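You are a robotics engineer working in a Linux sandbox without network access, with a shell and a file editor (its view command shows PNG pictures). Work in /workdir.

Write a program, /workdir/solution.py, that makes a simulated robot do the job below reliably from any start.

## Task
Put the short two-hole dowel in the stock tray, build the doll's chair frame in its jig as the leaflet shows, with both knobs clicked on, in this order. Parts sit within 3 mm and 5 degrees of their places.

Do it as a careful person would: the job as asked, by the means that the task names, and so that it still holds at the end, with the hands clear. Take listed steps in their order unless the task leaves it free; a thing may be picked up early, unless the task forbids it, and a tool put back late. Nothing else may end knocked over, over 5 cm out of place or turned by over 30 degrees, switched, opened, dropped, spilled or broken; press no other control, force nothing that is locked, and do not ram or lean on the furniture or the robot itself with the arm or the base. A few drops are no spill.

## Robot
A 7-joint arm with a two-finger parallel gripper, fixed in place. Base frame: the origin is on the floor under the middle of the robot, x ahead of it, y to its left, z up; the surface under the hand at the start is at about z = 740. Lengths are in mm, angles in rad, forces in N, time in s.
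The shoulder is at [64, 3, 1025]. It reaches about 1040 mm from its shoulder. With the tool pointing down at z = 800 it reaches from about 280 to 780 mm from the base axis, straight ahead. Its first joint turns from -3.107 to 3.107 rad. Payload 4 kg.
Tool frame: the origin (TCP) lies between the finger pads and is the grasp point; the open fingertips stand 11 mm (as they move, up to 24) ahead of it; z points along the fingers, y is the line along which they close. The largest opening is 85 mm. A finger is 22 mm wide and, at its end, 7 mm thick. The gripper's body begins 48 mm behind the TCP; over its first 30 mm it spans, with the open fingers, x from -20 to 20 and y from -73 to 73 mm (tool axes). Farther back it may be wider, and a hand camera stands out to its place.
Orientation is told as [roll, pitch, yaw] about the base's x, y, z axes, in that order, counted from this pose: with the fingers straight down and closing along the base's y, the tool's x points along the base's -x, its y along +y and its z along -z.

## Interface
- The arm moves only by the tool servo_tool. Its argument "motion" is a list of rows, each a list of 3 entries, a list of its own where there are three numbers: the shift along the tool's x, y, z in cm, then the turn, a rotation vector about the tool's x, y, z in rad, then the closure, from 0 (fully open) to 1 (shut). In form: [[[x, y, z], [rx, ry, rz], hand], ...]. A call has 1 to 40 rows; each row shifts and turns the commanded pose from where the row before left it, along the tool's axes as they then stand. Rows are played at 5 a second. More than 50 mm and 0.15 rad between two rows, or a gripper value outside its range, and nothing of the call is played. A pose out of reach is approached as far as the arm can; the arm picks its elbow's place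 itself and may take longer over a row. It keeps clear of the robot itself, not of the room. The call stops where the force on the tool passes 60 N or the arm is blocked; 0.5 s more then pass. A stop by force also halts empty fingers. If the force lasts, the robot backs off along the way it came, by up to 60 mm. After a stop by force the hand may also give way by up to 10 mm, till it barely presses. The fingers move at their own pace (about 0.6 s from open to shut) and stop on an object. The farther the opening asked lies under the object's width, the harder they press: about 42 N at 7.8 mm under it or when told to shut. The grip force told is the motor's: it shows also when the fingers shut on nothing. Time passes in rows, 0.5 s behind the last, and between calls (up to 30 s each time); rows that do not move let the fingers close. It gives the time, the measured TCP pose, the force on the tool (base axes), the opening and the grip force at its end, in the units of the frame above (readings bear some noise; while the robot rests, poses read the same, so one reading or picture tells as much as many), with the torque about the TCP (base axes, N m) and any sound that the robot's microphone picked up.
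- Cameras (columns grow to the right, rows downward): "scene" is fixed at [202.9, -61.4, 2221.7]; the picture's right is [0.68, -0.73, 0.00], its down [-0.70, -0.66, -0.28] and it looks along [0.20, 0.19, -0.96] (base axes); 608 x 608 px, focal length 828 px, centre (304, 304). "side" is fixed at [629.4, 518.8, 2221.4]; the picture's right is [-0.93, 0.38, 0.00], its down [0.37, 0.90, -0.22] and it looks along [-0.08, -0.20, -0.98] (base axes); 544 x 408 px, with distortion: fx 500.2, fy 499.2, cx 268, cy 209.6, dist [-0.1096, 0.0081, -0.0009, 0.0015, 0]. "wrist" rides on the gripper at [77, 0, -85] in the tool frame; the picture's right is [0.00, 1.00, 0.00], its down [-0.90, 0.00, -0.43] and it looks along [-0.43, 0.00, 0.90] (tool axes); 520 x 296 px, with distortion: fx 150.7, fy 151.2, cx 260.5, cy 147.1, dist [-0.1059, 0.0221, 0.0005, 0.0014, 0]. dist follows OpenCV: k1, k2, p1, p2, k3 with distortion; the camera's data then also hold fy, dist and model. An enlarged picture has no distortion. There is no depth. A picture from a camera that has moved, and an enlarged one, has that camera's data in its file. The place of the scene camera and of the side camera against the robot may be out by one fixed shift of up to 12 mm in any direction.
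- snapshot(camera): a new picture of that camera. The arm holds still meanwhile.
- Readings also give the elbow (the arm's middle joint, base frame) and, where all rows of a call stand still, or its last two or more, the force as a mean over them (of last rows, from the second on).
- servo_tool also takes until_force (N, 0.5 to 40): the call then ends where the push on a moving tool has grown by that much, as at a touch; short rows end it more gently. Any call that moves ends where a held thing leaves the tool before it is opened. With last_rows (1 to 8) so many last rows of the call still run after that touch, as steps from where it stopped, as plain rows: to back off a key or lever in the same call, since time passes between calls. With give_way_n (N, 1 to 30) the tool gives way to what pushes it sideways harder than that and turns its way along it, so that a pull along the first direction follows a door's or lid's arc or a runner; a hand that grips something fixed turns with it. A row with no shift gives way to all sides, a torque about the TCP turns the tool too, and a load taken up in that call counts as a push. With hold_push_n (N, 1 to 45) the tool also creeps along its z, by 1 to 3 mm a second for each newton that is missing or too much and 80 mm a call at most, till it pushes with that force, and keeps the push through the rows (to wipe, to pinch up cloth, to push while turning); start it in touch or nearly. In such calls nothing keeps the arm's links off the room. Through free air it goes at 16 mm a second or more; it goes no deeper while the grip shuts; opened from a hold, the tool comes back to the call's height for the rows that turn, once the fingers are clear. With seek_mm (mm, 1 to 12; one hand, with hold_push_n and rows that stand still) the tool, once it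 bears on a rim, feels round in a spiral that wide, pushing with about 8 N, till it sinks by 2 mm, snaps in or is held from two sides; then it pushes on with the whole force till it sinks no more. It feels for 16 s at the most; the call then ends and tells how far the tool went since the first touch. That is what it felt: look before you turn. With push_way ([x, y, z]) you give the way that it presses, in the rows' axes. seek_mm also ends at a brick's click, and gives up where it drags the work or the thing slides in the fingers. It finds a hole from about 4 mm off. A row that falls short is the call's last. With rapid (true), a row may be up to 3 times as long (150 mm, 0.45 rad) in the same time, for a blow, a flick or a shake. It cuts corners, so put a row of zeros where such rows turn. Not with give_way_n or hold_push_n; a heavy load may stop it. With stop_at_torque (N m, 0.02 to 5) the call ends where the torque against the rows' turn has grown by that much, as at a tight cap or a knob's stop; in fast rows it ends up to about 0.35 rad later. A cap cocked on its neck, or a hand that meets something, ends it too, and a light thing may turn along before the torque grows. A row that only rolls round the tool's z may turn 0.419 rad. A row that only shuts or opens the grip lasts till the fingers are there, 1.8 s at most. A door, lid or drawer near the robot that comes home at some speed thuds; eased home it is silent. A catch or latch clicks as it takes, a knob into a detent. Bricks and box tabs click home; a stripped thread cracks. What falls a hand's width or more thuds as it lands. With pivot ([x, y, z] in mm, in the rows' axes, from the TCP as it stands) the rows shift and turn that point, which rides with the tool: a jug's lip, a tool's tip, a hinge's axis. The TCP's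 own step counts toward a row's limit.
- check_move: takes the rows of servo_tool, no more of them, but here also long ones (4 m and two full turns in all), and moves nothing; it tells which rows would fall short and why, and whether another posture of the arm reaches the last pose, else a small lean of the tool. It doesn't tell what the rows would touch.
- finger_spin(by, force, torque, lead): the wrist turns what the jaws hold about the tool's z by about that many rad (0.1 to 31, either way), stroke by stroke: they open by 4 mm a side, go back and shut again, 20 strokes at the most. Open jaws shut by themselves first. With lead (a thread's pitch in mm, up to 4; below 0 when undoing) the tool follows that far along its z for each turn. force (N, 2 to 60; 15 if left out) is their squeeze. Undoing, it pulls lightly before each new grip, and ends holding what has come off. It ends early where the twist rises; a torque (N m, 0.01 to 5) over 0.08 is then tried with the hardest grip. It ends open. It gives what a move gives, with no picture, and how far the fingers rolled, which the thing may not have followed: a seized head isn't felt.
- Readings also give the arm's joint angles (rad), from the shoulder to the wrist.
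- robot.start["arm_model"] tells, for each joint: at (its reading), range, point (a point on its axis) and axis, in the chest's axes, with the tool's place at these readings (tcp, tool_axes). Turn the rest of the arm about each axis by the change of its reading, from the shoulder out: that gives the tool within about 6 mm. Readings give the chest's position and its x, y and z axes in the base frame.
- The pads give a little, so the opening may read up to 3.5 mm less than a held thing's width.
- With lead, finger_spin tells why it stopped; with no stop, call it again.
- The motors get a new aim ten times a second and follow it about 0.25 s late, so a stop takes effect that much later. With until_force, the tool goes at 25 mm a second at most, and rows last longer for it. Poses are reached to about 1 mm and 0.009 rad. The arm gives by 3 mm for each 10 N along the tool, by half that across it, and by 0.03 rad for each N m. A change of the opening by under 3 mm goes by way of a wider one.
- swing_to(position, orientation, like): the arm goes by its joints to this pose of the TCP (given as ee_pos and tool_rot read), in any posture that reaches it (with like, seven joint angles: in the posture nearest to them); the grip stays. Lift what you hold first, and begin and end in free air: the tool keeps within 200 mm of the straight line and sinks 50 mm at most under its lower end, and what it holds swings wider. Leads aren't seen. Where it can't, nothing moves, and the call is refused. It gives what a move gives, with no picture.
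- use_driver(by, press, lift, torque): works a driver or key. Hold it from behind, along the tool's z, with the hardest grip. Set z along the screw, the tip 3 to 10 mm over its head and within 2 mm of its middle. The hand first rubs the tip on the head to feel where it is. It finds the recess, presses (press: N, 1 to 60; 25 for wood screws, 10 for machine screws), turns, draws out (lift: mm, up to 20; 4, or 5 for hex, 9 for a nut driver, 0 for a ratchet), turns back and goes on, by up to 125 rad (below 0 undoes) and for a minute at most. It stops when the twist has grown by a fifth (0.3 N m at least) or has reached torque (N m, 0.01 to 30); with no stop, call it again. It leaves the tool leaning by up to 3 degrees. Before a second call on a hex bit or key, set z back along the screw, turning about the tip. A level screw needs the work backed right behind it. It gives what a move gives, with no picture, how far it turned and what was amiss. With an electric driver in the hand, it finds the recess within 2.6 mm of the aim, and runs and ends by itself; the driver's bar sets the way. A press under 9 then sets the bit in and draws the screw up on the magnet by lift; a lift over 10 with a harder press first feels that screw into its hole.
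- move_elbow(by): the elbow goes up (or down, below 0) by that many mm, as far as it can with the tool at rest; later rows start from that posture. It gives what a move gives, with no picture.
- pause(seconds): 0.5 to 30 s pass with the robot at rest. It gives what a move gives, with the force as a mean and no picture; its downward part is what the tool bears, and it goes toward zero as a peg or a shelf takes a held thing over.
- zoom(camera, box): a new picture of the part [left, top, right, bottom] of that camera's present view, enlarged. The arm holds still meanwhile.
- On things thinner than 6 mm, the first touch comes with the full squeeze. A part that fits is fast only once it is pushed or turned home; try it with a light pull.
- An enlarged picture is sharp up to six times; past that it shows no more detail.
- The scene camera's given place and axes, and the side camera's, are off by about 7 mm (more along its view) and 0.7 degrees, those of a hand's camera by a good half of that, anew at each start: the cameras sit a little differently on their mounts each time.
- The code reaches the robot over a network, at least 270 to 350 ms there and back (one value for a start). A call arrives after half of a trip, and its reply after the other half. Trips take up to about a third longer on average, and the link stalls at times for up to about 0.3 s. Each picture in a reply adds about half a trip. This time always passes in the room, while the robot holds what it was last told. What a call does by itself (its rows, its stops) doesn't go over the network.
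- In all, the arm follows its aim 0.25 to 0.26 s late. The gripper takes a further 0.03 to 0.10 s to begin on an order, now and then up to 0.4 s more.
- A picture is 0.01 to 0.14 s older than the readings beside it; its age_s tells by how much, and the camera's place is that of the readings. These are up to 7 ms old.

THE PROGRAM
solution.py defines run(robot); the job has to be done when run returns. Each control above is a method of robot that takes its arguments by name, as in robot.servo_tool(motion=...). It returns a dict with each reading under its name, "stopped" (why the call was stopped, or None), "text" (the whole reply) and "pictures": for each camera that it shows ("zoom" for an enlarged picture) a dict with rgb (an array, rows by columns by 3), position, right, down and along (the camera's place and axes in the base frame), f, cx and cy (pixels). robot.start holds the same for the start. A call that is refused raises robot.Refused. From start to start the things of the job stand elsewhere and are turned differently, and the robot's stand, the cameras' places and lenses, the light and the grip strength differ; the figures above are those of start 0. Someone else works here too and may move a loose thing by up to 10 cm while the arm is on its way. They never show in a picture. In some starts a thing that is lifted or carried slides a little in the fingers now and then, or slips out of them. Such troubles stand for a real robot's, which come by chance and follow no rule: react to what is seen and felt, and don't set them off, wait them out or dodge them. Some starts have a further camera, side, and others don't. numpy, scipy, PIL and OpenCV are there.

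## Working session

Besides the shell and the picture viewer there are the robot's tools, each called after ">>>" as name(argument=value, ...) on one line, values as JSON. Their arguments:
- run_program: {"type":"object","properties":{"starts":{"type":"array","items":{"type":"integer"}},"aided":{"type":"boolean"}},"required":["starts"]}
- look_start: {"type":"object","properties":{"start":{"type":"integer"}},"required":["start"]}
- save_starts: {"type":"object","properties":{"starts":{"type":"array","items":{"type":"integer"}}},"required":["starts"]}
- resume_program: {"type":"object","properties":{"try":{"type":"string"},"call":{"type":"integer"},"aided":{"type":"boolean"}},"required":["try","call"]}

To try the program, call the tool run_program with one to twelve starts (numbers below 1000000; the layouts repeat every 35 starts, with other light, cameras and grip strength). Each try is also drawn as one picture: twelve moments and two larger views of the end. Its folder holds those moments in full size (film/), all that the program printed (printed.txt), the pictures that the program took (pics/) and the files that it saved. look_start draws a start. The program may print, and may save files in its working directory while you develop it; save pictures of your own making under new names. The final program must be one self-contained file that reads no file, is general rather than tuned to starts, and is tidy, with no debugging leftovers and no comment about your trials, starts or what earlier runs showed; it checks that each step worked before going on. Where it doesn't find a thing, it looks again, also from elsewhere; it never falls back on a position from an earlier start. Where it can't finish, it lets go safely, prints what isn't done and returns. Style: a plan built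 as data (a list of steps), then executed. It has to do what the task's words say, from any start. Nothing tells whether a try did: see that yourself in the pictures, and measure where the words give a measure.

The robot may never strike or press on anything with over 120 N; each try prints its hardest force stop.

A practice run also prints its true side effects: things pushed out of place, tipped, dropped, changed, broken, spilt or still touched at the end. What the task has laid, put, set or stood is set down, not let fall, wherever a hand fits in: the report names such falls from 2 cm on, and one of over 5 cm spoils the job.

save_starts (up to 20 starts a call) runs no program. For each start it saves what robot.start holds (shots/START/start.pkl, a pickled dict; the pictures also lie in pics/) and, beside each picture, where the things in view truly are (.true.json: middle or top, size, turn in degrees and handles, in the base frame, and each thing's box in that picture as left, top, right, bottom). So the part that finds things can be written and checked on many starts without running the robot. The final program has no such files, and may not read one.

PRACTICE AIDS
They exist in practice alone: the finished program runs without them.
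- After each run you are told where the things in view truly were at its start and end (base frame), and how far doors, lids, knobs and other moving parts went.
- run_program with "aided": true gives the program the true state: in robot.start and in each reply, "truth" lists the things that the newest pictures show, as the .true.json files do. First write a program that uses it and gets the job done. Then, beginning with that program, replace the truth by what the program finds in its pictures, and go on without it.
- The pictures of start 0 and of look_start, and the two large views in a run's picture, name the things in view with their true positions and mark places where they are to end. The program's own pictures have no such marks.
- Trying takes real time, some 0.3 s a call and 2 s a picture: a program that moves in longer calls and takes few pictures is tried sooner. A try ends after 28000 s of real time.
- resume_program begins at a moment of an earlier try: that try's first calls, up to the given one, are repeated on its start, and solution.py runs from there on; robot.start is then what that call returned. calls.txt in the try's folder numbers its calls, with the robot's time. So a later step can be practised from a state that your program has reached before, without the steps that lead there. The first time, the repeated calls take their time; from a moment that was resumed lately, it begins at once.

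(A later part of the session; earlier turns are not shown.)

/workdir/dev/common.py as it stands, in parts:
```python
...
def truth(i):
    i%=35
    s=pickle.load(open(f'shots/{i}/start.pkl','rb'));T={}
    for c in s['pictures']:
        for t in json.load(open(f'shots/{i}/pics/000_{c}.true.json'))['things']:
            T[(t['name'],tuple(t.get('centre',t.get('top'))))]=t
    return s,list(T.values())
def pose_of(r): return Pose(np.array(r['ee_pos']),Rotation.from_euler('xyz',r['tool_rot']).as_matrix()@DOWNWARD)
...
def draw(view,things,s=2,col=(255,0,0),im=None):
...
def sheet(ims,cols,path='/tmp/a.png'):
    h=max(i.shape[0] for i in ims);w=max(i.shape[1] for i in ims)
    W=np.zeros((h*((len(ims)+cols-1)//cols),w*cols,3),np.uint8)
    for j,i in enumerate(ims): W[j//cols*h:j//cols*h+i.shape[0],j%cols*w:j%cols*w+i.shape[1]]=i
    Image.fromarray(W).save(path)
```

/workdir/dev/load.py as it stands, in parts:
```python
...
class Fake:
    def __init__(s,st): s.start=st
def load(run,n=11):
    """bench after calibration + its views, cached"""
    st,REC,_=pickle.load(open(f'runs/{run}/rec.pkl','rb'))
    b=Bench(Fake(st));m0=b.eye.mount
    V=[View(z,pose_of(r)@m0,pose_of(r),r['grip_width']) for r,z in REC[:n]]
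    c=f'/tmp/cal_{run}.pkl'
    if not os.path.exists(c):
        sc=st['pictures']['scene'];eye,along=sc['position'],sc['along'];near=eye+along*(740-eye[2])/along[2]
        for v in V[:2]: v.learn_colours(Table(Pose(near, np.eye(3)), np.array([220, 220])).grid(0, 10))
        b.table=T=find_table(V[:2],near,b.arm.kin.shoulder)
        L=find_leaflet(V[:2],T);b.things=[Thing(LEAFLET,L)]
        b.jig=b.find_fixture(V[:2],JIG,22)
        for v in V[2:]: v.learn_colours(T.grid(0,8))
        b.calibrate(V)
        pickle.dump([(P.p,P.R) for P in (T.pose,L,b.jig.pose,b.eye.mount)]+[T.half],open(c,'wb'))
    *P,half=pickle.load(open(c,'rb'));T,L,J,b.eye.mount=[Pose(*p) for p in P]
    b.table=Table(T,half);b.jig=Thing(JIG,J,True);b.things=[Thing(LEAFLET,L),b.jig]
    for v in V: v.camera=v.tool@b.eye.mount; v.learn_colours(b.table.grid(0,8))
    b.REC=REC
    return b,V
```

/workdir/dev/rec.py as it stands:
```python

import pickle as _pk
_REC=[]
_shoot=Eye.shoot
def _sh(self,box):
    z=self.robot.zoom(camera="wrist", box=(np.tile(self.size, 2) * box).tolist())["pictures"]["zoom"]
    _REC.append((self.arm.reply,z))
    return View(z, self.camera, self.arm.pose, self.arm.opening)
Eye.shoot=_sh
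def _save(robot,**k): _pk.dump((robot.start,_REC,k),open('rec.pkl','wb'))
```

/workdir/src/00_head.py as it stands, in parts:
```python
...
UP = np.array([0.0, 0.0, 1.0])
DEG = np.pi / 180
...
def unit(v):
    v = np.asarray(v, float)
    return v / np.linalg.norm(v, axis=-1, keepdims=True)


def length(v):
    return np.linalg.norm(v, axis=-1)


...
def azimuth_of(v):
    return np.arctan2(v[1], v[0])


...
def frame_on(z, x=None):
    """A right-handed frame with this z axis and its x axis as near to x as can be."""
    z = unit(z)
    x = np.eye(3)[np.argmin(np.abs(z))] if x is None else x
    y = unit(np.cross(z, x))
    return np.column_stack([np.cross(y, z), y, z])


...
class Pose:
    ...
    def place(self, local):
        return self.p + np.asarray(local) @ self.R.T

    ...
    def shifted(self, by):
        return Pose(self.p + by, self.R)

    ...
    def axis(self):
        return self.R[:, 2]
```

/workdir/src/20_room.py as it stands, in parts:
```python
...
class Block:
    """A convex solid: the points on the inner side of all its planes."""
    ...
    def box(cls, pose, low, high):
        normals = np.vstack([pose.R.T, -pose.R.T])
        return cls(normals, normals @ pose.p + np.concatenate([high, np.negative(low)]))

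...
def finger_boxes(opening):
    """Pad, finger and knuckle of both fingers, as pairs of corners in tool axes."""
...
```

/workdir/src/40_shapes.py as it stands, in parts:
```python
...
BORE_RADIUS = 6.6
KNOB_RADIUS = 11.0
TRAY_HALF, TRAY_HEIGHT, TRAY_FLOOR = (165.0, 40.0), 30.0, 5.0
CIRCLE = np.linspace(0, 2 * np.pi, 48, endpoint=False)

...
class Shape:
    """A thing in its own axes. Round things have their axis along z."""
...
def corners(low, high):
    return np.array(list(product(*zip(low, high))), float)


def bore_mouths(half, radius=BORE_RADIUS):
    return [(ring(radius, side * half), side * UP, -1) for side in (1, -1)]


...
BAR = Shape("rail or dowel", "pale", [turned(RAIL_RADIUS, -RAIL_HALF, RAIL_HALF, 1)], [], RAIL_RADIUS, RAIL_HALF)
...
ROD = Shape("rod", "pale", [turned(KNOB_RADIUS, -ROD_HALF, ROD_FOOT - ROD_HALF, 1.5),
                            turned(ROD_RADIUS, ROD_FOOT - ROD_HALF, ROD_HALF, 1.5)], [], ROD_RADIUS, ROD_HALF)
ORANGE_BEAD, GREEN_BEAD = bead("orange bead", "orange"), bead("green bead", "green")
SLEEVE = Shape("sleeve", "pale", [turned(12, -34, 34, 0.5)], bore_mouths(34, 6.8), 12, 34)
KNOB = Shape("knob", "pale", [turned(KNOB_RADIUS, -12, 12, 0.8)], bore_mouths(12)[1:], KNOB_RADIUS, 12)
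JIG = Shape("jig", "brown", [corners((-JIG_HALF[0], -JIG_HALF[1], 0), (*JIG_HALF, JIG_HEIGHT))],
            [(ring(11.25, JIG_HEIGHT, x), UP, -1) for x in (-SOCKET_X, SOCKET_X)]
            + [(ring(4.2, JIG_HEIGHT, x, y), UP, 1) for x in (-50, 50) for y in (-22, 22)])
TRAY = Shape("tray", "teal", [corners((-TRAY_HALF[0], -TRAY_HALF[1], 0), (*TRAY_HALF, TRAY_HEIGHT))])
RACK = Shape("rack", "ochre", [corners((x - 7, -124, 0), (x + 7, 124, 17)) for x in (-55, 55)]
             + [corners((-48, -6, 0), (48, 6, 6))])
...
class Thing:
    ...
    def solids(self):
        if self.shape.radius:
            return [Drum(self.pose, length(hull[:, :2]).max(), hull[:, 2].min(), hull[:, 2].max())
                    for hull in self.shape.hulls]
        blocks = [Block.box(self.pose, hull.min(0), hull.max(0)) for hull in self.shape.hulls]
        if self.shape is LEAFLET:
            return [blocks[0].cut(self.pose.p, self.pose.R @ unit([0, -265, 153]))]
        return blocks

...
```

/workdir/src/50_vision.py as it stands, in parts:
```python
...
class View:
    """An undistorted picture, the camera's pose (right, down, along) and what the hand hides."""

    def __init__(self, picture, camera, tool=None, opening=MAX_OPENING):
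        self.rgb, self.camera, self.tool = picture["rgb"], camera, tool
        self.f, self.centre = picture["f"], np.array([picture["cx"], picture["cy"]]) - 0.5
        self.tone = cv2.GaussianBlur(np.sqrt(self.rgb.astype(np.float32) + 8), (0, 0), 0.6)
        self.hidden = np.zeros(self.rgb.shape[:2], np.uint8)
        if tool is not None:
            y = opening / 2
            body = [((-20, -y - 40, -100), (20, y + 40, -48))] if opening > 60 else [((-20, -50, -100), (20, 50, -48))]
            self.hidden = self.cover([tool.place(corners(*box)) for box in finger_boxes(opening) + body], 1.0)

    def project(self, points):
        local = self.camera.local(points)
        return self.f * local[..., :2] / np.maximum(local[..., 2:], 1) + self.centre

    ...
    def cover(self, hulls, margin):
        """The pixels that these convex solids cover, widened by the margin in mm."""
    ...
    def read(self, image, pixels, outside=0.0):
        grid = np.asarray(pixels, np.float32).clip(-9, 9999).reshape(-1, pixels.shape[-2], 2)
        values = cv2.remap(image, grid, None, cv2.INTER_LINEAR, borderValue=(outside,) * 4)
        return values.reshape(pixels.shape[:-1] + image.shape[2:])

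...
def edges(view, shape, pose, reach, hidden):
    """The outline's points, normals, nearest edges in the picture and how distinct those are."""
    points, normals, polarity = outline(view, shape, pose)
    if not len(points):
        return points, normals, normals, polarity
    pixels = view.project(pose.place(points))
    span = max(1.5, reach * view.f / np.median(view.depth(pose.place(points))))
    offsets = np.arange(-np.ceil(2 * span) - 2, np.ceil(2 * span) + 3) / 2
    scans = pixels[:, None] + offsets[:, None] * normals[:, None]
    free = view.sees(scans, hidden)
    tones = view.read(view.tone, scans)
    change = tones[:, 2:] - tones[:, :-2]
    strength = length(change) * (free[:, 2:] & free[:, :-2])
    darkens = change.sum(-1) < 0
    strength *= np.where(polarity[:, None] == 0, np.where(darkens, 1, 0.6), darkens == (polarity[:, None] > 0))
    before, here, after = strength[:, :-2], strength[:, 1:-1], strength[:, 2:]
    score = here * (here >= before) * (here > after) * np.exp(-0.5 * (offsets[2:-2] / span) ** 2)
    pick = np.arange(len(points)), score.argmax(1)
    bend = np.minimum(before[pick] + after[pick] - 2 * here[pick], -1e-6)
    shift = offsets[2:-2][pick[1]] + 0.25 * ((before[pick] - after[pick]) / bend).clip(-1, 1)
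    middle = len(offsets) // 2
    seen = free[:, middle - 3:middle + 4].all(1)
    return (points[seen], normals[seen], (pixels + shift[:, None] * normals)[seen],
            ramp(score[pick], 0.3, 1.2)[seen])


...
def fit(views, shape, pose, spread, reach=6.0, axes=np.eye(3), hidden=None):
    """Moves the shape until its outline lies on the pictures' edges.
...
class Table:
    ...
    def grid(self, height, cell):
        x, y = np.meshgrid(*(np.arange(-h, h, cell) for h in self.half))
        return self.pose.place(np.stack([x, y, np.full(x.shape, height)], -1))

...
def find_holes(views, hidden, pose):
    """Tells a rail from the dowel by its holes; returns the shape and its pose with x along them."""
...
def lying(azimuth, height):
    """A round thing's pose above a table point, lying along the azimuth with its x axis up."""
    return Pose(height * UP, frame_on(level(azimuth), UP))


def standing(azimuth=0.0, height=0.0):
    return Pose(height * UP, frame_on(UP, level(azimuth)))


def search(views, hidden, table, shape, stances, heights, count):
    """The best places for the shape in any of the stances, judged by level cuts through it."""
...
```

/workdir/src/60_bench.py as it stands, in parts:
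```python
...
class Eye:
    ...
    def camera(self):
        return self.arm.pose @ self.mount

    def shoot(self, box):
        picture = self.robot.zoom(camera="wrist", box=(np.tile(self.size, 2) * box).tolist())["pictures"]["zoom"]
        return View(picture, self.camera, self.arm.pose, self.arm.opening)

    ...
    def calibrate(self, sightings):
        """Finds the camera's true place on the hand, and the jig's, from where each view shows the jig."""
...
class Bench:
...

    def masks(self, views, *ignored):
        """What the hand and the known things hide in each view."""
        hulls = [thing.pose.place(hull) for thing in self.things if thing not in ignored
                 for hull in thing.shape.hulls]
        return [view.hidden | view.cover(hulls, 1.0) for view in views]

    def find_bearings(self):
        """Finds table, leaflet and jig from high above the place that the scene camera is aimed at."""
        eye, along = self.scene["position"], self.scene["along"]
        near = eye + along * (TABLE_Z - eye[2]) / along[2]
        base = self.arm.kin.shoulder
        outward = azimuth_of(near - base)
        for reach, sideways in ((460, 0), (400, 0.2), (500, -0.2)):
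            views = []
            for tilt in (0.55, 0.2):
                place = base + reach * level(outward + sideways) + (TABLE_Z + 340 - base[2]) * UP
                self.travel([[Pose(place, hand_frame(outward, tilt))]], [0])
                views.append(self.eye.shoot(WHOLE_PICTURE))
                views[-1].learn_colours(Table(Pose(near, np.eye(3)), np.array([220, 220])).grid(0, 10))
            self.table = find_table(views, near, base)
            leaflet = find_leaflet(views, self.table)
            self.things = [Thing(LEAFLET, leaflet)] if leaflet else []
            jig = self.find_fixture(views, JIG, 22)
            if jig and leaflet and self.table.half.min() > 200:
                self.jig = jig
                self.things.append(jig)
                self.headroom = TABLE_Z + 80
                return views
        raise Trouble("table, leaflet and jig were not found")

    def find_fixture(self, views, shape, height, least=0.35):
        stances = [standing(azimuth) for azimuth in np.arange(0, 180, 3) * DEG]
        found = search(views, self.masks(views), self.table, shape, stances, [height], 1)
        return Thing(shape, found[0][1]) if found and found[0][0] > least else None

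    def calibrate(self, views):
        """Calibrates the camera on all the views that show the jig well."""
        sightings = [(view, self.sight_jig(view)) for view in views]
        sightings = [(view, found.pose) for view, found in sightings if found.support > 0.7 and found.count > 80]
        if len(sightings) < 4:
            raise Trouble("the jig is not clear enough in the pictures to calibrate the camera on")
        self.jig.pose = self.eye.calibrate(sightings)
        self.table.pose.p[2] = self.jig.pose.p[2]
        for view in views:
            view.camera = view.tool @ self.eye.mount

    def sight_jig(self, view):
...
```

View /tmp/a.png

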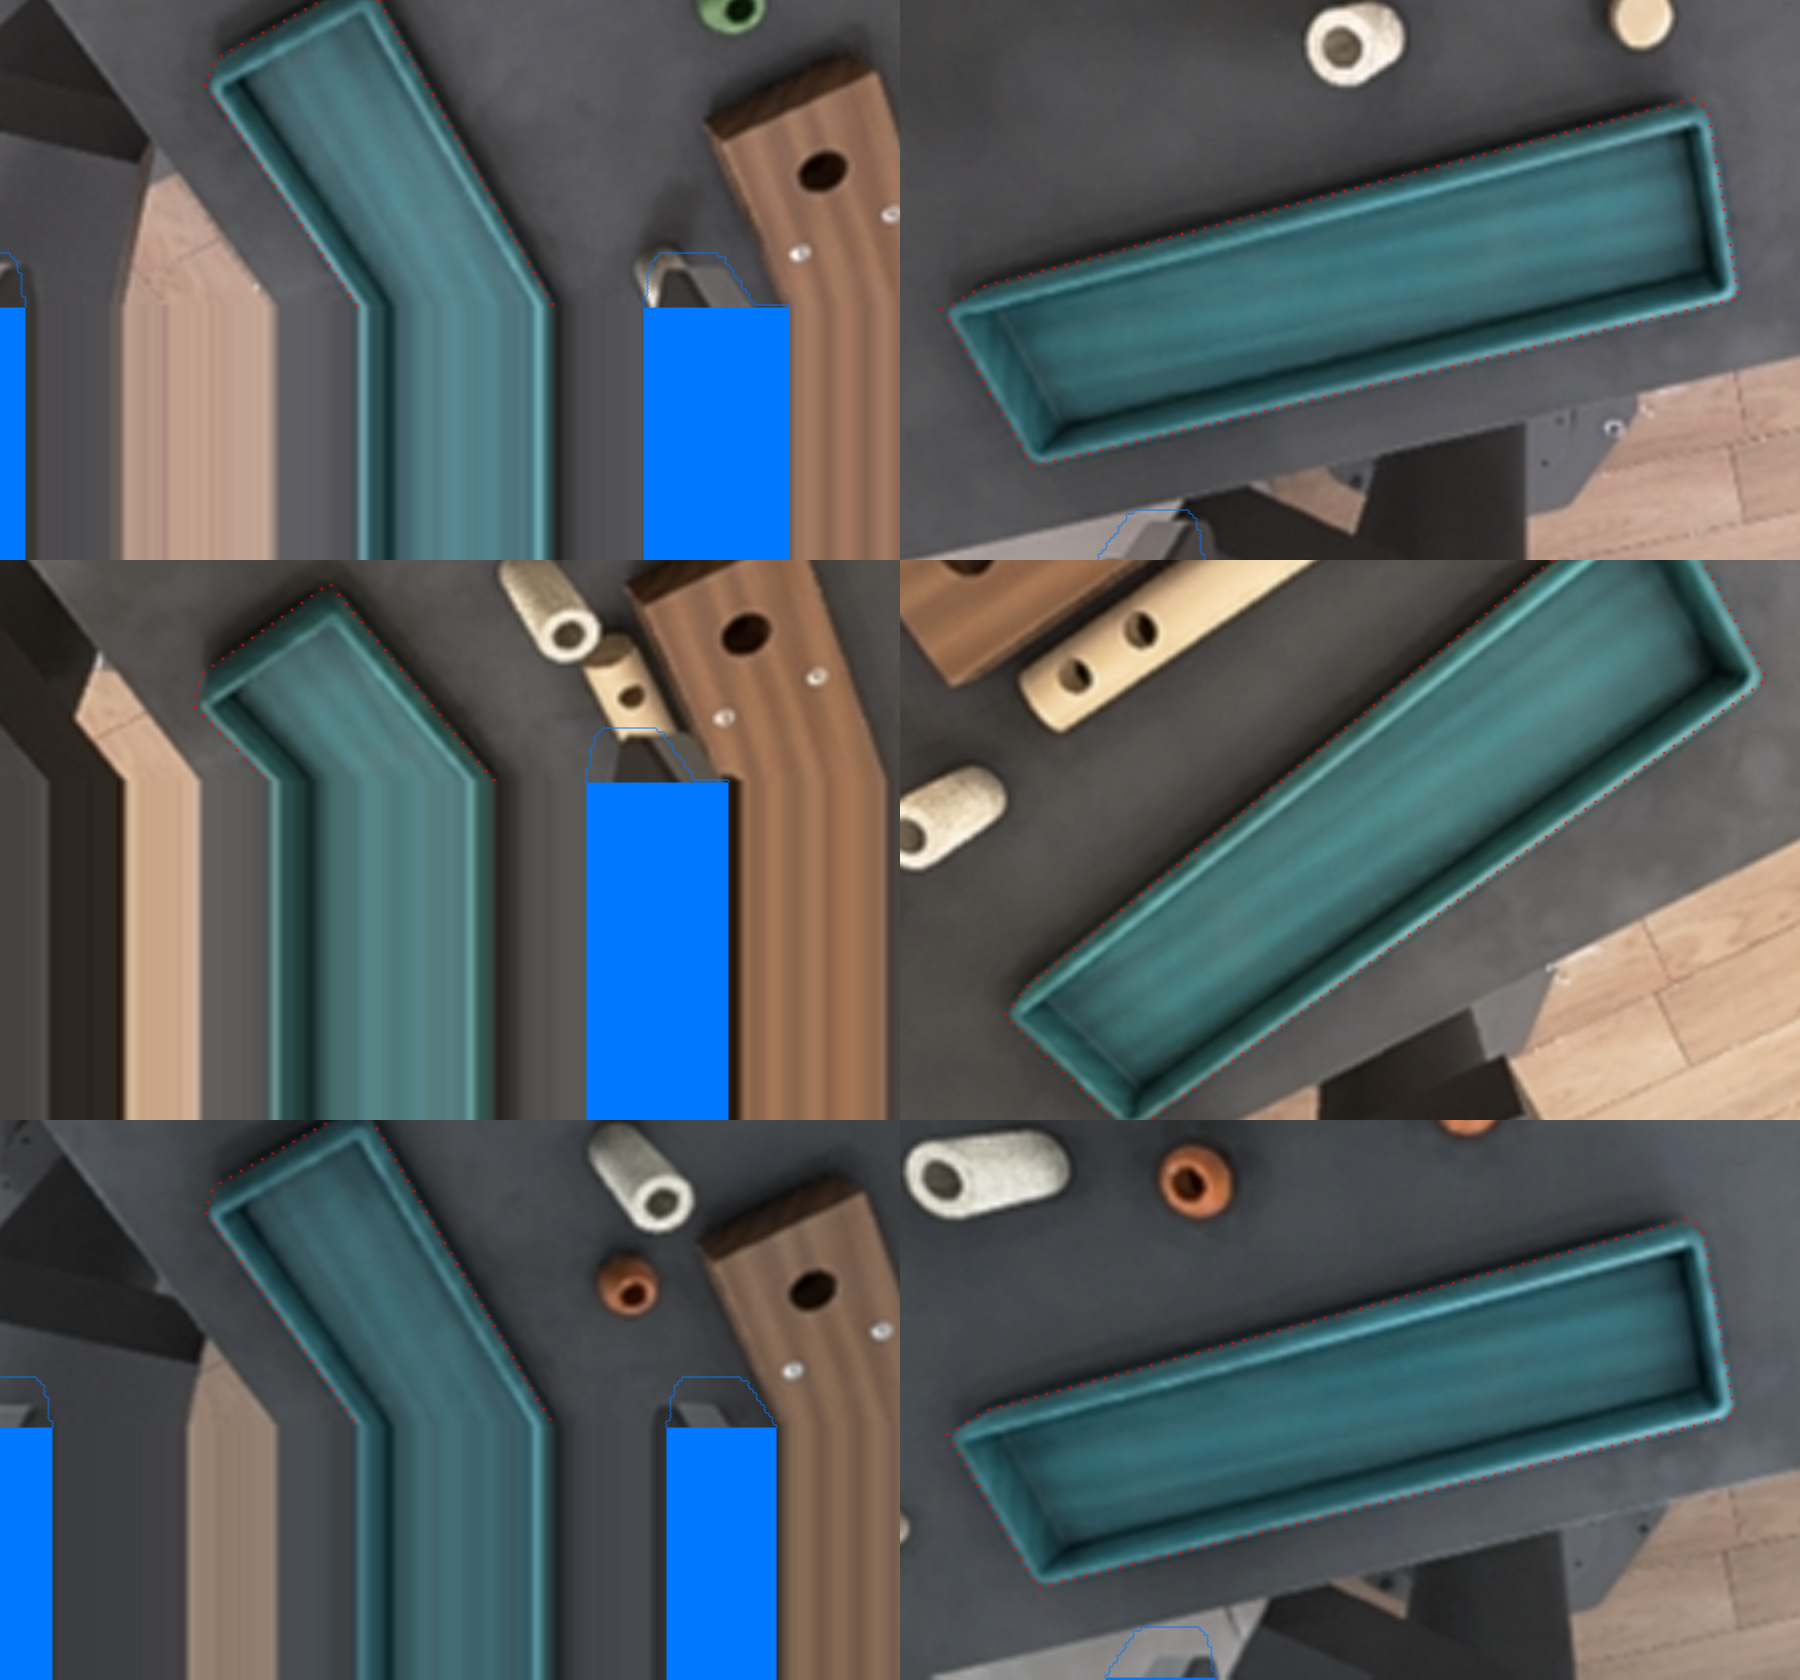

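View /tmp/b.png

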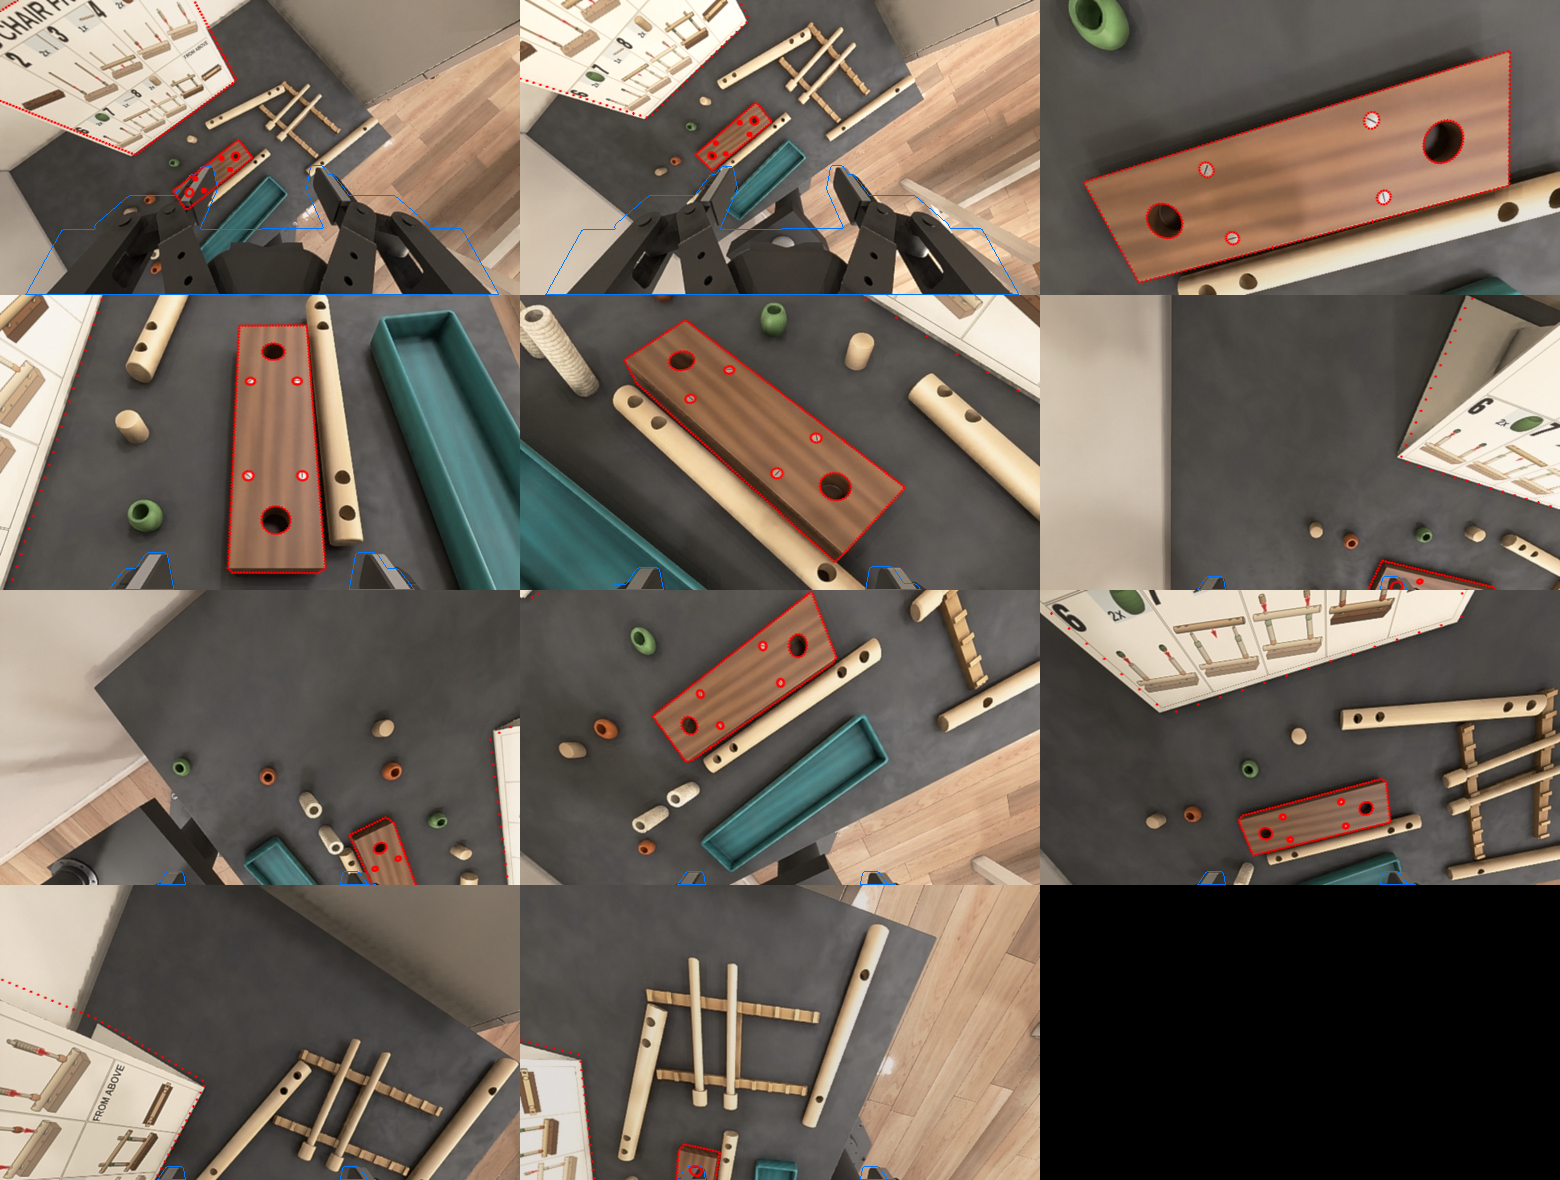

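```bash
cd /workdir && python - <<'E'
s=open('src/40_shapes.py').read()
s=s.replace('''TRAY = Shape("tray", "teal", [corners((-TRAY_HALF[0], -TRAY_HALF[1], 0), (*TRAY_HALF, TRAY_HEIGHT))])''',
'''TRAY = Shape("tray", "teal", [rounded((-TRAY_HALF[0], -TRAY_HALF[1], 0), (*TRAY_HALF, TRAY_HEIGHT), 4)])''')
s=s.replace('''def bore_mouths(''','''def rounded(low, high, radius):
    ball = np.array([way for way in product((-1, 0, 1), repeat=3) if any(way)])
    return (corners(np.add(low, radius), np.subtract(high, radius))[:, None] + radius * unit(ball)).reshape(-1, 3)


def bore_mouths(''')
s=s.replace('''        blocks = [Block.box(self.pose, hull.min(0), hull.max(0)) for hull in self.shape.hulls]
''','''        if self.shape is TRAY:
            x, y = TRAY_HALF
            return [Block.box(self.pose, low, high) for low, high in (
                ((-x, -y, 0), (x, y, TRAY_FLOOR)),
                ((-x, -y, 0), (x, TRAY_WALL - y, TRAY_HEIGHT)), ((-x, y - TRAY_WALL, 0), (x, y, TRAY_HEIGHT)),
                ((-x, -y, 0), (TRAY_WALL - x, y, TRAY_HEIGHT)), ((x - TRAY_WALL, -y, 0), (x, y, TRAY_HEIGHT)))]
        blocks = [Block.box(self.pose, hull.min(0), hull.max(0)) for hull in self.shape.hulls]
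''')
s=s.replace("TRAY_HALF, TRAY_HEIGHT, TRAY_FLOOR = (165.0, 40.0), 30.0, 5.0","TRAY_HALF, TRAY_HEIGHT, TRAY_FLOOR, TRAY_WALL = (165.0, 40.0), 30.0, 5.0, 7.0")
open('src/40_shapes.py','w').write(s)

s=open('src/50_vision.py').read()
a=s.index('    def __init__(self, picture, camera, tool=None');b=s.index('    def project(self, points):')
s=s[:a]+'''    def __init__(self, picture, tool, opening, mount):
        self.rgb, self.tool, self.opening = picture["rgb"], tool, opening
        self.f, self.centre = picture["f"], np.array([picture["cx"], picture["cy"]]) - 0.5
        self.tone = cv2.GaussianBlur(np.sqrt(self.rgb.astype(np.float32) + 8), (0, 0), 0.6)
        self.colours = {}
        self.mount_camera(mount)

    def mount_camera(self, mount):
        self.camera = self.tool @ mount
        width = max(self.opening / 2 + 35, 50)
        boxes = finger_boxes(self.opening) + [((-20, -width, -100), (20, width, -48))]
        self.hidden = self.cover([self.tool.place(corners(*box)) for box in boxes], 1.0)

'''+s[b:]
s=s.replace('''    tones = view.read(view.tone, scans)
''','''    tones = view.read(3 * view.colours["teal"], scans)[..., None] if shape is TRAY else view.read(view.tone, scans)
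''')
s+='''

def resting_ways(shape):
    """Groups of stances in which the shape may be found, each with the heights to cut it at."""
    half_turn = np.arange(0, 180, 3) * DEG
    if shape in (JIG, TRAY, RACK):
        return [([standing(azimuth) for azimuth in half_turn], [shape.hulls[0][:, 2].max() - 5])]
    if shape.half > 100:
        azimuths = np.arange(0, 360, 3) * DEG if shape is ROD else half_turn
        return [([lying(azimuth, height) for azimuth in azimuths], [height])
                for height in (max(shape.radius, 9), RACK_TOP + shape.radius)]
    ways = [([standing(0, shape.half)], shape.half * np.array([0.5, 1.5]))]
    if shape is SLEEVE:
        ways.append(([lying(azimuth, shape.radius) for azimuth in half_turn[::4]], [shape.radius]))
    return ways


def slack_of(shape, pose, shift):
    """How far a fit may move a resting thing: the spread and the axes it is told in."""
    if shape.half > 100 or (shape.radius and abs(pose.axis[2]) < 0.9):
        axes = frame_on(pose.axis, UP)
        return np.array([shift / 2, shift, shift, 0.1 if shape.half > 100 else 0.3, 0.04, 0.2]), axes
    return np.array([shift, shift, shift / 4 if shape.radius else 0, 0, 0, 0 if shape.radius else 0.05]), np.eye(3)


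def refit(views, hidden, shape, pose, reach=6.0):
    spread, axes = slack_of(shape, pose, reach)
    return fit(views, shape, pose, spread, reach, axes, hidden)


def colour_share(views, hidden, shape, pose):
    """How much of the shape's visible silhouette has its colour, and how much of it is visible."""
    amount = seen = 0.0
    for view, mask in zip(views, hidden):
        inside = view.cover([pose.place(hull) for hull in shape.hulls], 0) > mask
        scale = (length(view.camera.p - pose.p) / view.f) ** 2
        amount += view.colours[shape.colour][inside].sum() * scale
        seen += inside.sum() * scale
    return amount / max(seen, 1), seen


def locate(views, hidden, area, shape):
    """The best match for the shape in the area, or None."""
    found = []
    for stances, heights in resting_ways(shape):
        for _, pose in search(views, hidden, area, shape, stances, heights, 3):
            found.append(refit(views, hidden, shape, pose))
    found = [match for match in found if match.count > 14 and match.support > 0.55
             and colour_share(views, hidden, shape, match.pose)[0] > 0.4]
    return max(found, key=lambda match: match.support, default=None)
'''
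open('src/50_vision.py','w').write(s)
s=open('src/40_shapes.py').read()
s=s.replace("KNOB_RADIUS = 11.0\n","KNOB_RADIUS = 11.0\nRACK_TOP = 12.0\n")
open('src/40_shapes.py','w').write(s)
s=open('src/60_bench.py').read()
s=s.replace("return View(picture, self.camera, self.arm.pose, self.arm.opening)","return View(picture, self.arm.pose, self.arm.opening, self.mount)")
s=s.replace('''            view.camera = view.tool @ self.eye.mount
''','''            view.mount_camera(self.eye.mount)
''')
a=s.index('    def masks(');b=s.index('    def find_bearings')
s=s[:a]+'''    def masks(self, views, *ignored):
        """What the hand and the other parts hide in each view, and what lies beyond the table."""
        hulls = [thing.pose.place(hull) for thing in self.things for hull in thing.shape.hulls
                 if thing not in ignored and thing.shape not in (JIG, TRAY, RACK)]
        top = Table(self.table.pose, self.table.half + 15).grid(0, 15).reshape(-1, 3)
        return [view.hidden | view.cover(hulls, 1.0) | (1 - view.cover([top], 0)) for view in views]

'''+s[b:]
open('src/60_bench.py','w').write(s)
s=open('dev/rec.py').read().replace("View(z, self.camera, self.arm.pose, self.arm.opening)","View(z, self.arm.pose, self.arm.opening, self.mount)");open('dev/rec.py','w').write(s)
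s=open('dev/load.py').read().replace("View(z,pose_of(r)@m0,pose_of(r),r['grip_width'])","View(z,pose_of(r),r['grip_width'],m0)").replace("v.camera=v.tool@b.eye.mount;","v.mount_camera(b.eye.mount);");open('dev/load.py','w').write(s)
E
cat > dev/det.py <<'E'
exec(open('/workdir/dev/load.py').read())
NAME={'tray':'tray inside','rack':'rest','rod':'rod','sleeve':'sleeve','knob':'end knob','orange bead':'bead','green bead':'bead'}
def err(i,shape,P):
    T=[t for t in truth(i)[1] if (NAME[shape.name] in t['name'] if shape.name in NAME else 'hole' in t['name'])]
    if not T: return 'no truth'
    t=min(T,key=lambda t:length(np.array(t.get('centre',t.get('top')))[:2]-P.p[:2]))
    d=P.p-t.get('centre',t.get('top'))
    ax=P.axis if shape.radius else P.R[:,0]
    return f"{t['name'][:10]} d={d.round(1)} yaw={((azimuth_of(ax)/DEG-t['yaw']+45)%90-45) if abs(ax[2])<.5 else 0:.1f}"
for r in sys.argv[1:]:
    b,V=load(r);i=int(r.split('start')[1]);print(r)
    for shape,n in ((TRAY,1),(BAR,3),(ROD,2),(RACK,1),(ORANGE_BEAD,2),(GREEN_BEAD,2),(SLEEVE,2),(KNOB,2)):
        for k in range(n+1):
            t0=time.time();H=b.masks(V)
            if k==n and shape in (TRAY,RACK): break
            m=locate(V,H,b.table,shape)
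            if m is None:
                if k<n: print('  MISSING',shape.name)
                break
            sh,P=shape,m.pose
            if shape is BAR: sh,P=find_holes(V,H,P)
            print('  ','EXTRA' if k==n else '',sh.name,round(m.support,2),m.count,round(colour_share(V,H,shape,m.pose)[0],2),err(i,shape,P),round(np.degrees(np.arccos(abs(P.R[2,0])))) if shape is BAR else '',round(time.time()-t0,1))
            if k<n: b.things.append(Thing(sh,P))
E
python dev/det.py 010_start16 010_start29
```

```text
010_start16
    tray 0.9 570 0.98 stock tray d=[-0.3 -0.6 -5.3] yaw=-0.3  2.4
    rail 0.99 714 0.89 four-hole  d=[-0.6 -0.2 -0.2] yaw=-0.3 1 4.7
    dowel 0.97 540 0.85 short two- d=[-0.3 -0.3 -1.8] yaw=0.1 0 4.5
    rail 0.91 968 0.79 four-hole  d=[-0.1 -0.3 -0.2] yaw=-0.0 1 4.5
    rod 0.97 388 0.91 knobbed ro d=[-0.1 -0.7 -0.4] yaw=0.2  6.8
    rod 0.93 410 0.91 knobbed ro d=[-0.7 -1.3 -0.3] yaw=0.2  6.8
   EXTRA rod 0.75 286 0.77 knobbed ro d=[-65.   49.3  -5.7] yaw=0.3  6.8
  MISSING rack
    orange bead 0.97 176 0.81 frame bead d=[0.2 0.3 0. ] yaw=0.0  1.4
    orange bead 0.94 65 0.8 frame bead d=[ 0.1  0.  -0.4] yaw=0.0  1.2
    green bead 0.91 370 0.95 frame bead d=[-0.5 -0.4 -0.2] yaw=0.0  1.5
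    green bead 0.91 34 0.92 frame bead d=[ 0.3  0.3 -0.3] yaw=0.0  1.4
    sleeve 1.0 195 0.82 corded sle d=[ 0.1 -0.2 -0.1] yaw=0.0  3.8
    sleeve 1.0 100 0.79 corded sle d=[-0.2  0.4 -0.1] yaw=0.0  3.7
    knob 0.98 95 0.61 end knob d=[ 0.2  0.3 -0.6] yaw=0.0  1.5
    knob 0.97 161 0.71 end knob d=[ 0.2 -0.2 -0.9] yaw=0.0  1.6
010_start29
    tray 0.85 557 0.96 stock tray d=[-0.6 -0.4 -4.9] yaw=-0.0  2.4
    dowel 0.95 503 0.95 short two- d=[-0.3 -0.5 -1. ] yaw=-0.4 5 6.0
    rail or dowel 0.94 348 0.92 four-hole  d=[-2.5  5.8  0.2] yaw=-0.0 1 4.7
    rail 0.82 595 0.93 four-hole  d=[ 0.5 -0.7 -1.2] yaw=0.4 0 5.0
    rod 0.99 441 0.93 knobbed ro d=[ 0.5 -0.4 -0.5] yaw=-0.5  6.8
    rod 0.91 376 0.95 knobbed ro d=[ 0.9 -0.9 -2.3] yaw=-0.4  6.8
   EXTRA rod 0.67 203 0.51 knobbed ro d=[ 32.9 -39.8  -3.7] yaw=-0.5  6.8
  MISSING rack
    orange bead 0.94 271 0.84 frame bead d=[ 0.3 -0.4  0. ] yaw=0.0  0.9
    orange bead 0.94 237 0.84 frame bead d=[-0.1 -0.2  0.3] yaw=0.0  0.8
    green bead 0.9 178 0.92 frame bead d=[-0.  -0.3  0.7] yaw=0.0  0.9
    green bead 0.82 286 0.93 frame bead d=[-0.5  0.1 -0. ] yaw=0.0  0.8
    sleeve 1.0 269 0.81 corded sle d=[-0.  -0.7  0.8] yaw=0.0  2.5
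    sleeve 0.99 208 0.86 corded sle d=[-0.3 -0.3  0.7] yaw=0.0  2.5
    knob 0.98 93 0.71 end knob d=[ 0.3 -0.5 -0.2] yaw=0.0  0.9
    knob 0.98 41 0.71 end knob d=[ 0.1 -0.4  0. ] yaw=0.0  0.9
```

```bash
cd /workdir && cat > /tmp/t.py <<'E'
exec(open('/workdir/dev/load.py').read())
b,V=load('010_start29');H=b.masks(V)
ims=[]
P=lying(107*DEG,0).shifted([856,50,752.5])
for v,h in zip(V,H):
    if v in (V[0],V[9],V[10]):
        im=draw(v,[Thing(BAR,P)],2);im[cv2.resize(h,None,fx=2,fy=2)>0]//=2;ims.append(im)
        ims.append(cv2.resize(np.uint8(255*np.dstack([v.colours[c] for c in('ochre','pale','brown')])),None,fx=2,fy=2))
sheet([cv2.resize(i,None,fx=.8,fy=.8,interpolation=cv2.INTER_AREA) for i in ims],2)
E
python /tmp/t.py
```

```text
(no output)
```

View /tmp/a.png

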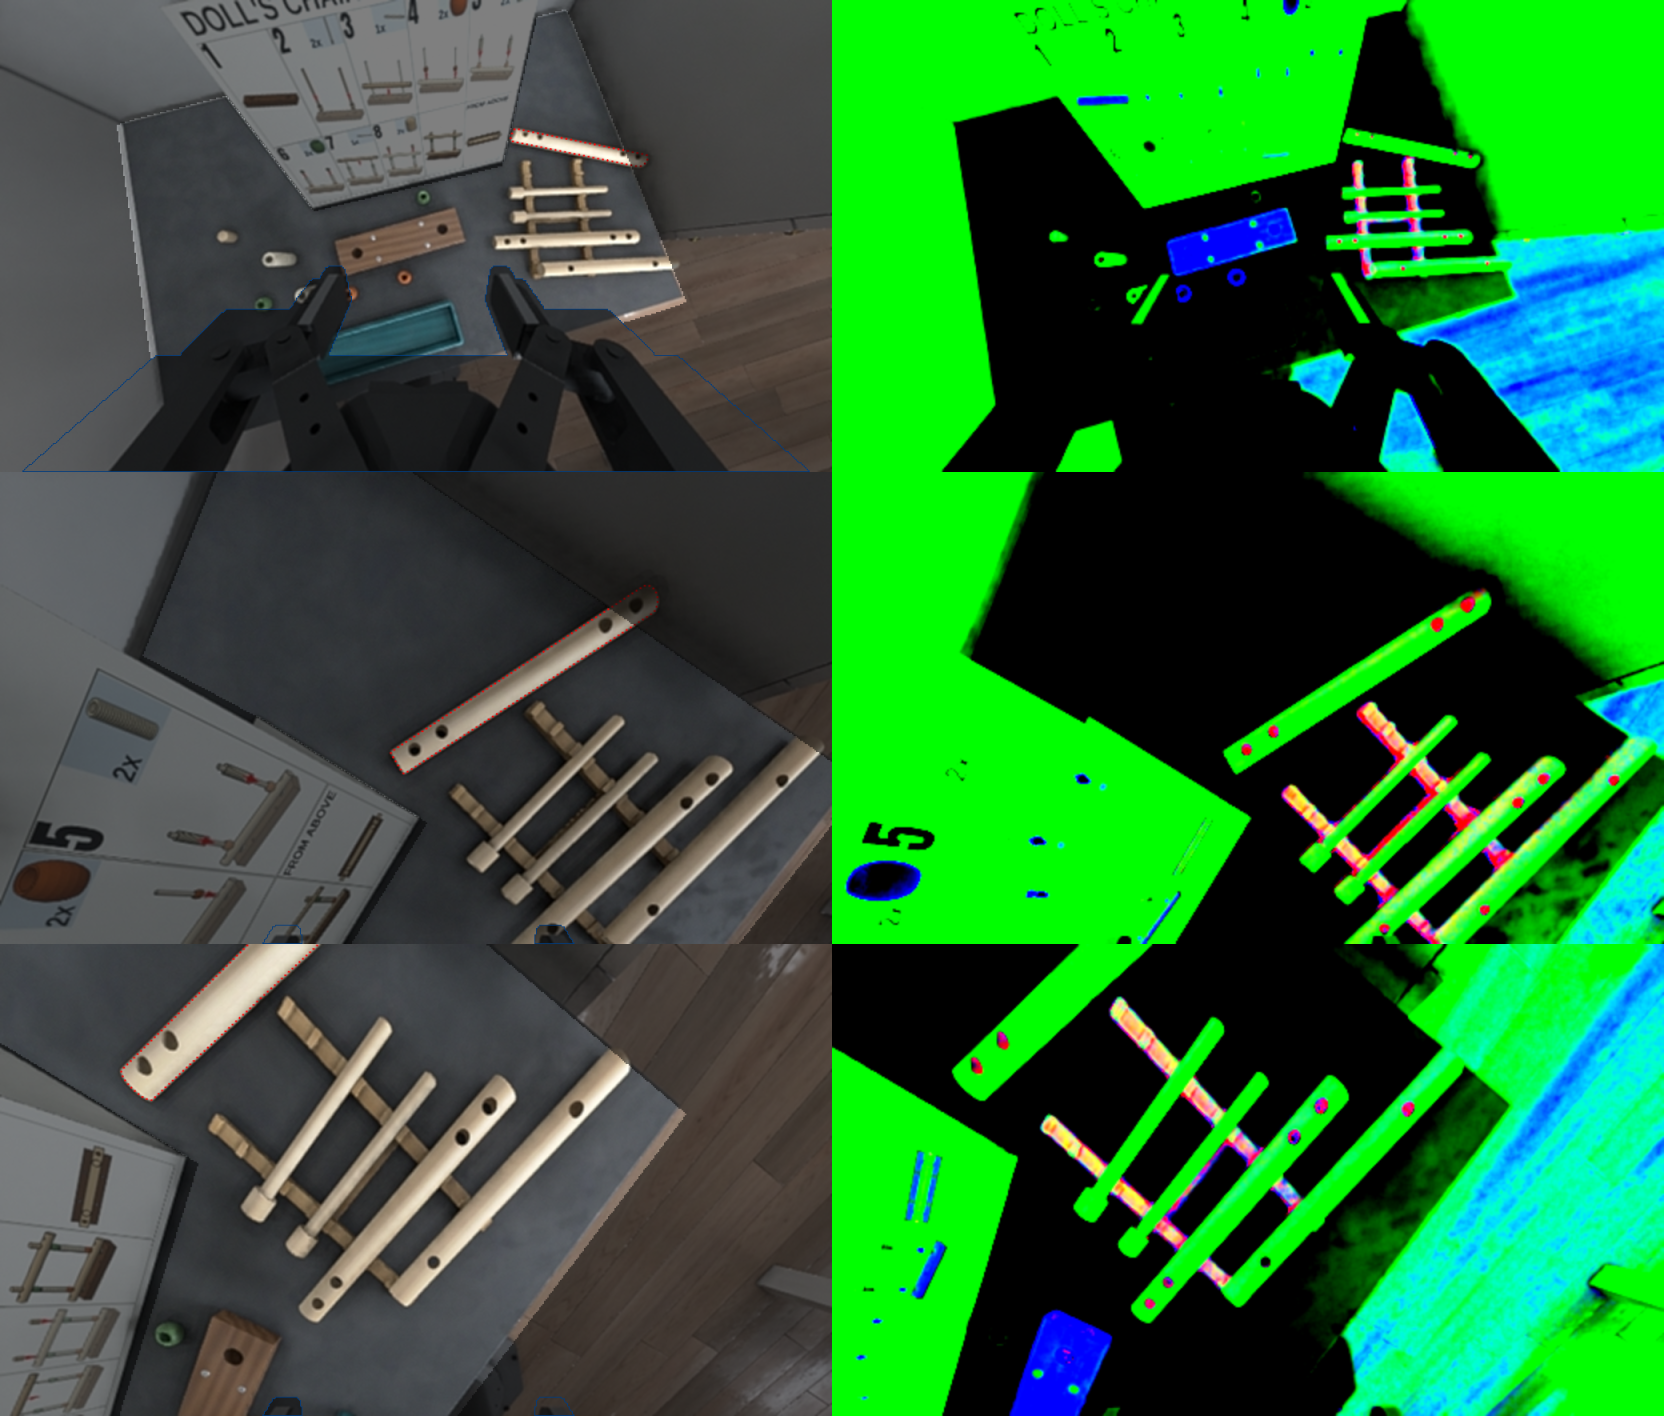

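```bash
cd /workdir && python - <<'E'
s=open('src/50_vision.py').read()
a=s.index('def locate(')
s=s[:a]+'''def locate(views, hidden, table, area, shape):
    """The pose of the best match for the shape in an area of the table, or None."""
    top = Table(table.pose, table.half + 15).grid(0, 15).reshape(-1, 3)
    elsewhere = [mask | (1 - view.cover([top], 0)) for view, mask in zip(views, hidden)]
    places = [place for stances, heights in resting_ways(shape)
              for place in search(views, elsewhere, area, shape, stances, heights, 3 if shape.radius else 1)]
    if shape in (JIG, RACK):
        return places[0][1] if places and places[0][0] > 0.35 else None
    found = [refit(views, hidden, shape, refit(views, hidden, shape, pose, 9).pose, 4) for _, pose in places]
    found = [match for match in found if match.count > 14 and match.support > 0.6
             and colour_share(views, hidden, shape, match.pose)[0] > 0.4]
    return max(found, key=lambda match: match.support).pose if found else None
'''
open('src/50_vision.py','w').write(s)
s=open('src/60_bench.py').read()
a=s.index('    def masks(');b=s.index('    def find_bearings')
s=s[:a]+'''    def masks(self, views, *ignored):
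        """What the hand and the other parts hide in each view."""
        hulls = [thing.pose.place(hull) for thing in self.things for hull in thing.shape.hulls
                 if thing not in ignored and thing.shape not in (JIG, TRAY, RACK)]
        return [view.hidden | view.cover(hulls, 1.0) for view in views]

'''+s[b:]
a=s.index('    def find_fixture(');b=s.index('    def calibrate(self, views)')
s=s[:a]+s[b:]
s=s.replace('''            jig = self.find_fixture(views, JIG, 22)
            if jig and leaflet and self.table.half.min() > 200:
                self.jig = jig
                self.things.append(jig)
''','''            jig = locate(views, self.masks(views), self.table, self.table, JIG)
            if jig and leaflet and self.table.half.min() > 200:
                self.jig = Thing(JIG, jig, fixed=True)
                self.things.append(self.jig)
''')
open('src/60_bench.py','w').write(s)
s=open('dev/load.py').read().replace("b.jig=b.find_fixture(V[:2],JIG,22)","b.jig=Thing(JIG,locate(V[:2],b.masks(V[:2]),T,T,JIG))");open('dev/load.py','w').write(s)
s=open('dev/det.py').read().replace("m=locate(V,H,b.table,shape)","P=locate(V,H,b.table,b.table,shape);m=P and refit(V,H,shape,P,1)").replace("sh,P=shape,m.pose","sh=shape")
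s=s.replace("            print('  ','EXTRA'","            if k==n or shape.half>100 or not shape.radius or m.support<.85: print('  ','EXTRA'")
open('dev/det.py','w').write(s)
E
(python dev/det.py 010_start16 010_start29 010_start1 >/tmp/o1 & python dev/det.py 010_start2 010_start3 010_start4 > /tmp/o2; wait; cat /tmp/o1 /tmp/o2)
```

```text
010_start16
    tray 0.9 570 0.98 stock tray d=[-0.3 -0.6 -5.3] yaw=-0.3  1.8
    rail 0.89 713 0.89 four-hole  d=[-0.6 -0.3 -0.6] yaw=-0.2 1 5.3
    dowel 0.97 540 0.85 short two- d=[-0.4 -0.5 -2. ] yaw=0.1 1 5.5
    rail 0.91 969 0.78 four-hole  d=[-0.2 -0.3 -0.3] yaw=-0.0 1 5.1
    rod 0.97 390 0.91 knobbed ro d=[-0.1 -0.7 -0.5] yaw=0.2  8.0
    rod 0.93 410 0.91 knobbed ro d=[-0.7 -1.3 -0.3] yaw=0.2  8.1
   EXTRA rod 0.79 285 0.79 knobbed ro d=[-68.8  47.3  -7.7] yaw=1.1  9.1
    rack 0.52 800 0.57 no truth  1.8
010_start29
    tray 0.85 556 0.96 stock tray d=[-0.6 -0.4 -4.9] yaw=-0.0  2.8
    dowel 0.91 529 0.95 short two- d=[-0.3 -0.8 -1.2] yaw=-0.5 5 8.3
    rail 0.86 386 0.94 four-hole  d=[-0.2 -0.1 -1.2] yaw=0.0 1 8.7
    rail 0.99 594 0.93 four-hole  d=[ 0.5 -0.8 -1.2] yaw=0.3 1 7.2
    rod 0.98 441 0.94 knobbed ro d=[ 0.3 -0.2  0.2] yaw=-0.6  8.8
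    rod 0.89 378 0.96 knobbed ro d=[ 0.6 -0.9 -0.6] yaw=-0.6  8.0
   EXTRA rod 0.64 202 0.5 knobbed ro d=[ 32.9 -39.9  -4.1] yaw=-0.5  9.4
    rack 0.4 663 0.69 long dowel d=[-1.9  1.9 -7.9] yaw=-1.0  1.5
    green bead 0.83 286 0.93 frame bead d=[-0.5  0.1 -0. ] yaw=0.0  1.6
010_start1
    tray 0.67 694 0.97 stock tray d=[-0.2  0.5 -5.3] yaw=0.5  1.8
    dowel 0.86 422 0.91 short two- d=[ 0.3  0.4 -0.8] yaw=-0.0 3 5.2
    rail or dowel 0.54 478 0.96 four-hole  d=[ 25.8 -53.2   0.3] yaw=-0.3 1 6.2
  MISSING rail or dowel
    rod 0.96 391 0.93 knobbed ro d=[0.1 0.2 0.9] yaw=0.8  13.7
    rod 0.82 397 0.94 knobbed ro d=[-0.6  0.   0.1] yaw=0.7  11.7
    rack 0.41 686 0.65 no truth  1.4
    orange bead 0.8 161 0.8 frame bead d=[ 0.3 -0.2  1.1] yaw=0.0  1.3
    orange bead 0.77 166 0.81 frame bead d=[ 0.2 -0.3  0.9] yaw=0.0  1.0
    green bead 0.85 221 0.96 frame bead d=[-0.5 -0.5  0.1] yaw=0.0  1.0
010_start2
    tray 0.79 541 0.97 stock tray d=[-0.  -1.1 -5.2] yaw=-0.3  1.8
    rail 0.99 493 0.89 four-hole  d=[-0.2 -0.9 -1.3] yaw=-0.0 0 5.2
    rail 1.0 507 0.88 four-hole  d=[-0.2 -0.3 -0.8] yaw=-0.4 4 5.4
    dowel 0.96 408 0.87 short two- d=[-0.3 -0.7 -1.4] yaw=-0.4 0 5.1
    rod 0.99 461 0.91 knobbed ro d=[-0.  -1.  -0.6] yaw=-0.0  7.8
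    rod 0.99 423 0.9 knobbed ro d=[-0.1 -1.  -0.2] yaw=-0.1  8.8
    rack 0.23 705 0.72 long dowel d=[-0.4  3.4 -8.2] yaw=0.0  1.7
010_start3
    tray 0.88 507 0.97 stock tray d=[ 0.8 -0.3 -4.5] yaw=0.3  2.6
    dowel 0.95 594 0.92 short two- d=[0.3 0.2 0.4] yaw=0.3 31 9.2
    rail 1.0 504 0.93 four-hole  d=[ 0.6 -0.1  0.6] yaw=-0.5 0 6.7
    rail 0.99 601 0.91 four-hole  d=[ 0.4  0.3 -0.2] yaw=-0.4 0 5.6
    rod 0.99 369 0.92 knobbed ro d=[-0.1 -0.   0.8] yaw=0.5  8.3
    rod 0.99 453 0.92 knobbed ro d=[ 0.4 -0.9  0.6] yaw=0.6  8.6
   EXTRA rod 0.72 97 0.66 knobbed ro d=[-227.6  570.1  -11.1] yaw=33.0  9.3
    rack 0.46 615 0.62 long dowel d=[ 0.4  4.  -7.5] yaw=0.0  2.1
010_start4
    tray 0.76 594 0.97 stock tray d=[-0.9 -0.8 -5.3] yaw=0.8  1.8
    rail 0.99 361 0.9 four-hole  d=[ 0.2  0.2 -0.5] yaw=-0.4 1 5.1
    dowel 0.95 264 0.91 short two- d=[-0.5 -0.2 -0.8] yaw=-0.4 2 5.4
    rail 1.0 957 0.94 four-hole  d=[-0.3 -0.2 -0.8] yaw=0.3 1 5.2
    rod 0.97 355 0.9 knobbed ro d=[ 0.5 -0.5 -0.2] yaw=0.5  8.7
    rod 0.96 435 0.9 knobbed ro d=[ 0.3 -0.8 -0.3] yaw=0.5  7.6
   EXTRA rod 0.73 270 0.54 knobbed ro d=[-35.4  49.9  -4.4] yaw=0.6  7.8
    rack 0.47 542 0.75 no truth  1.4
```

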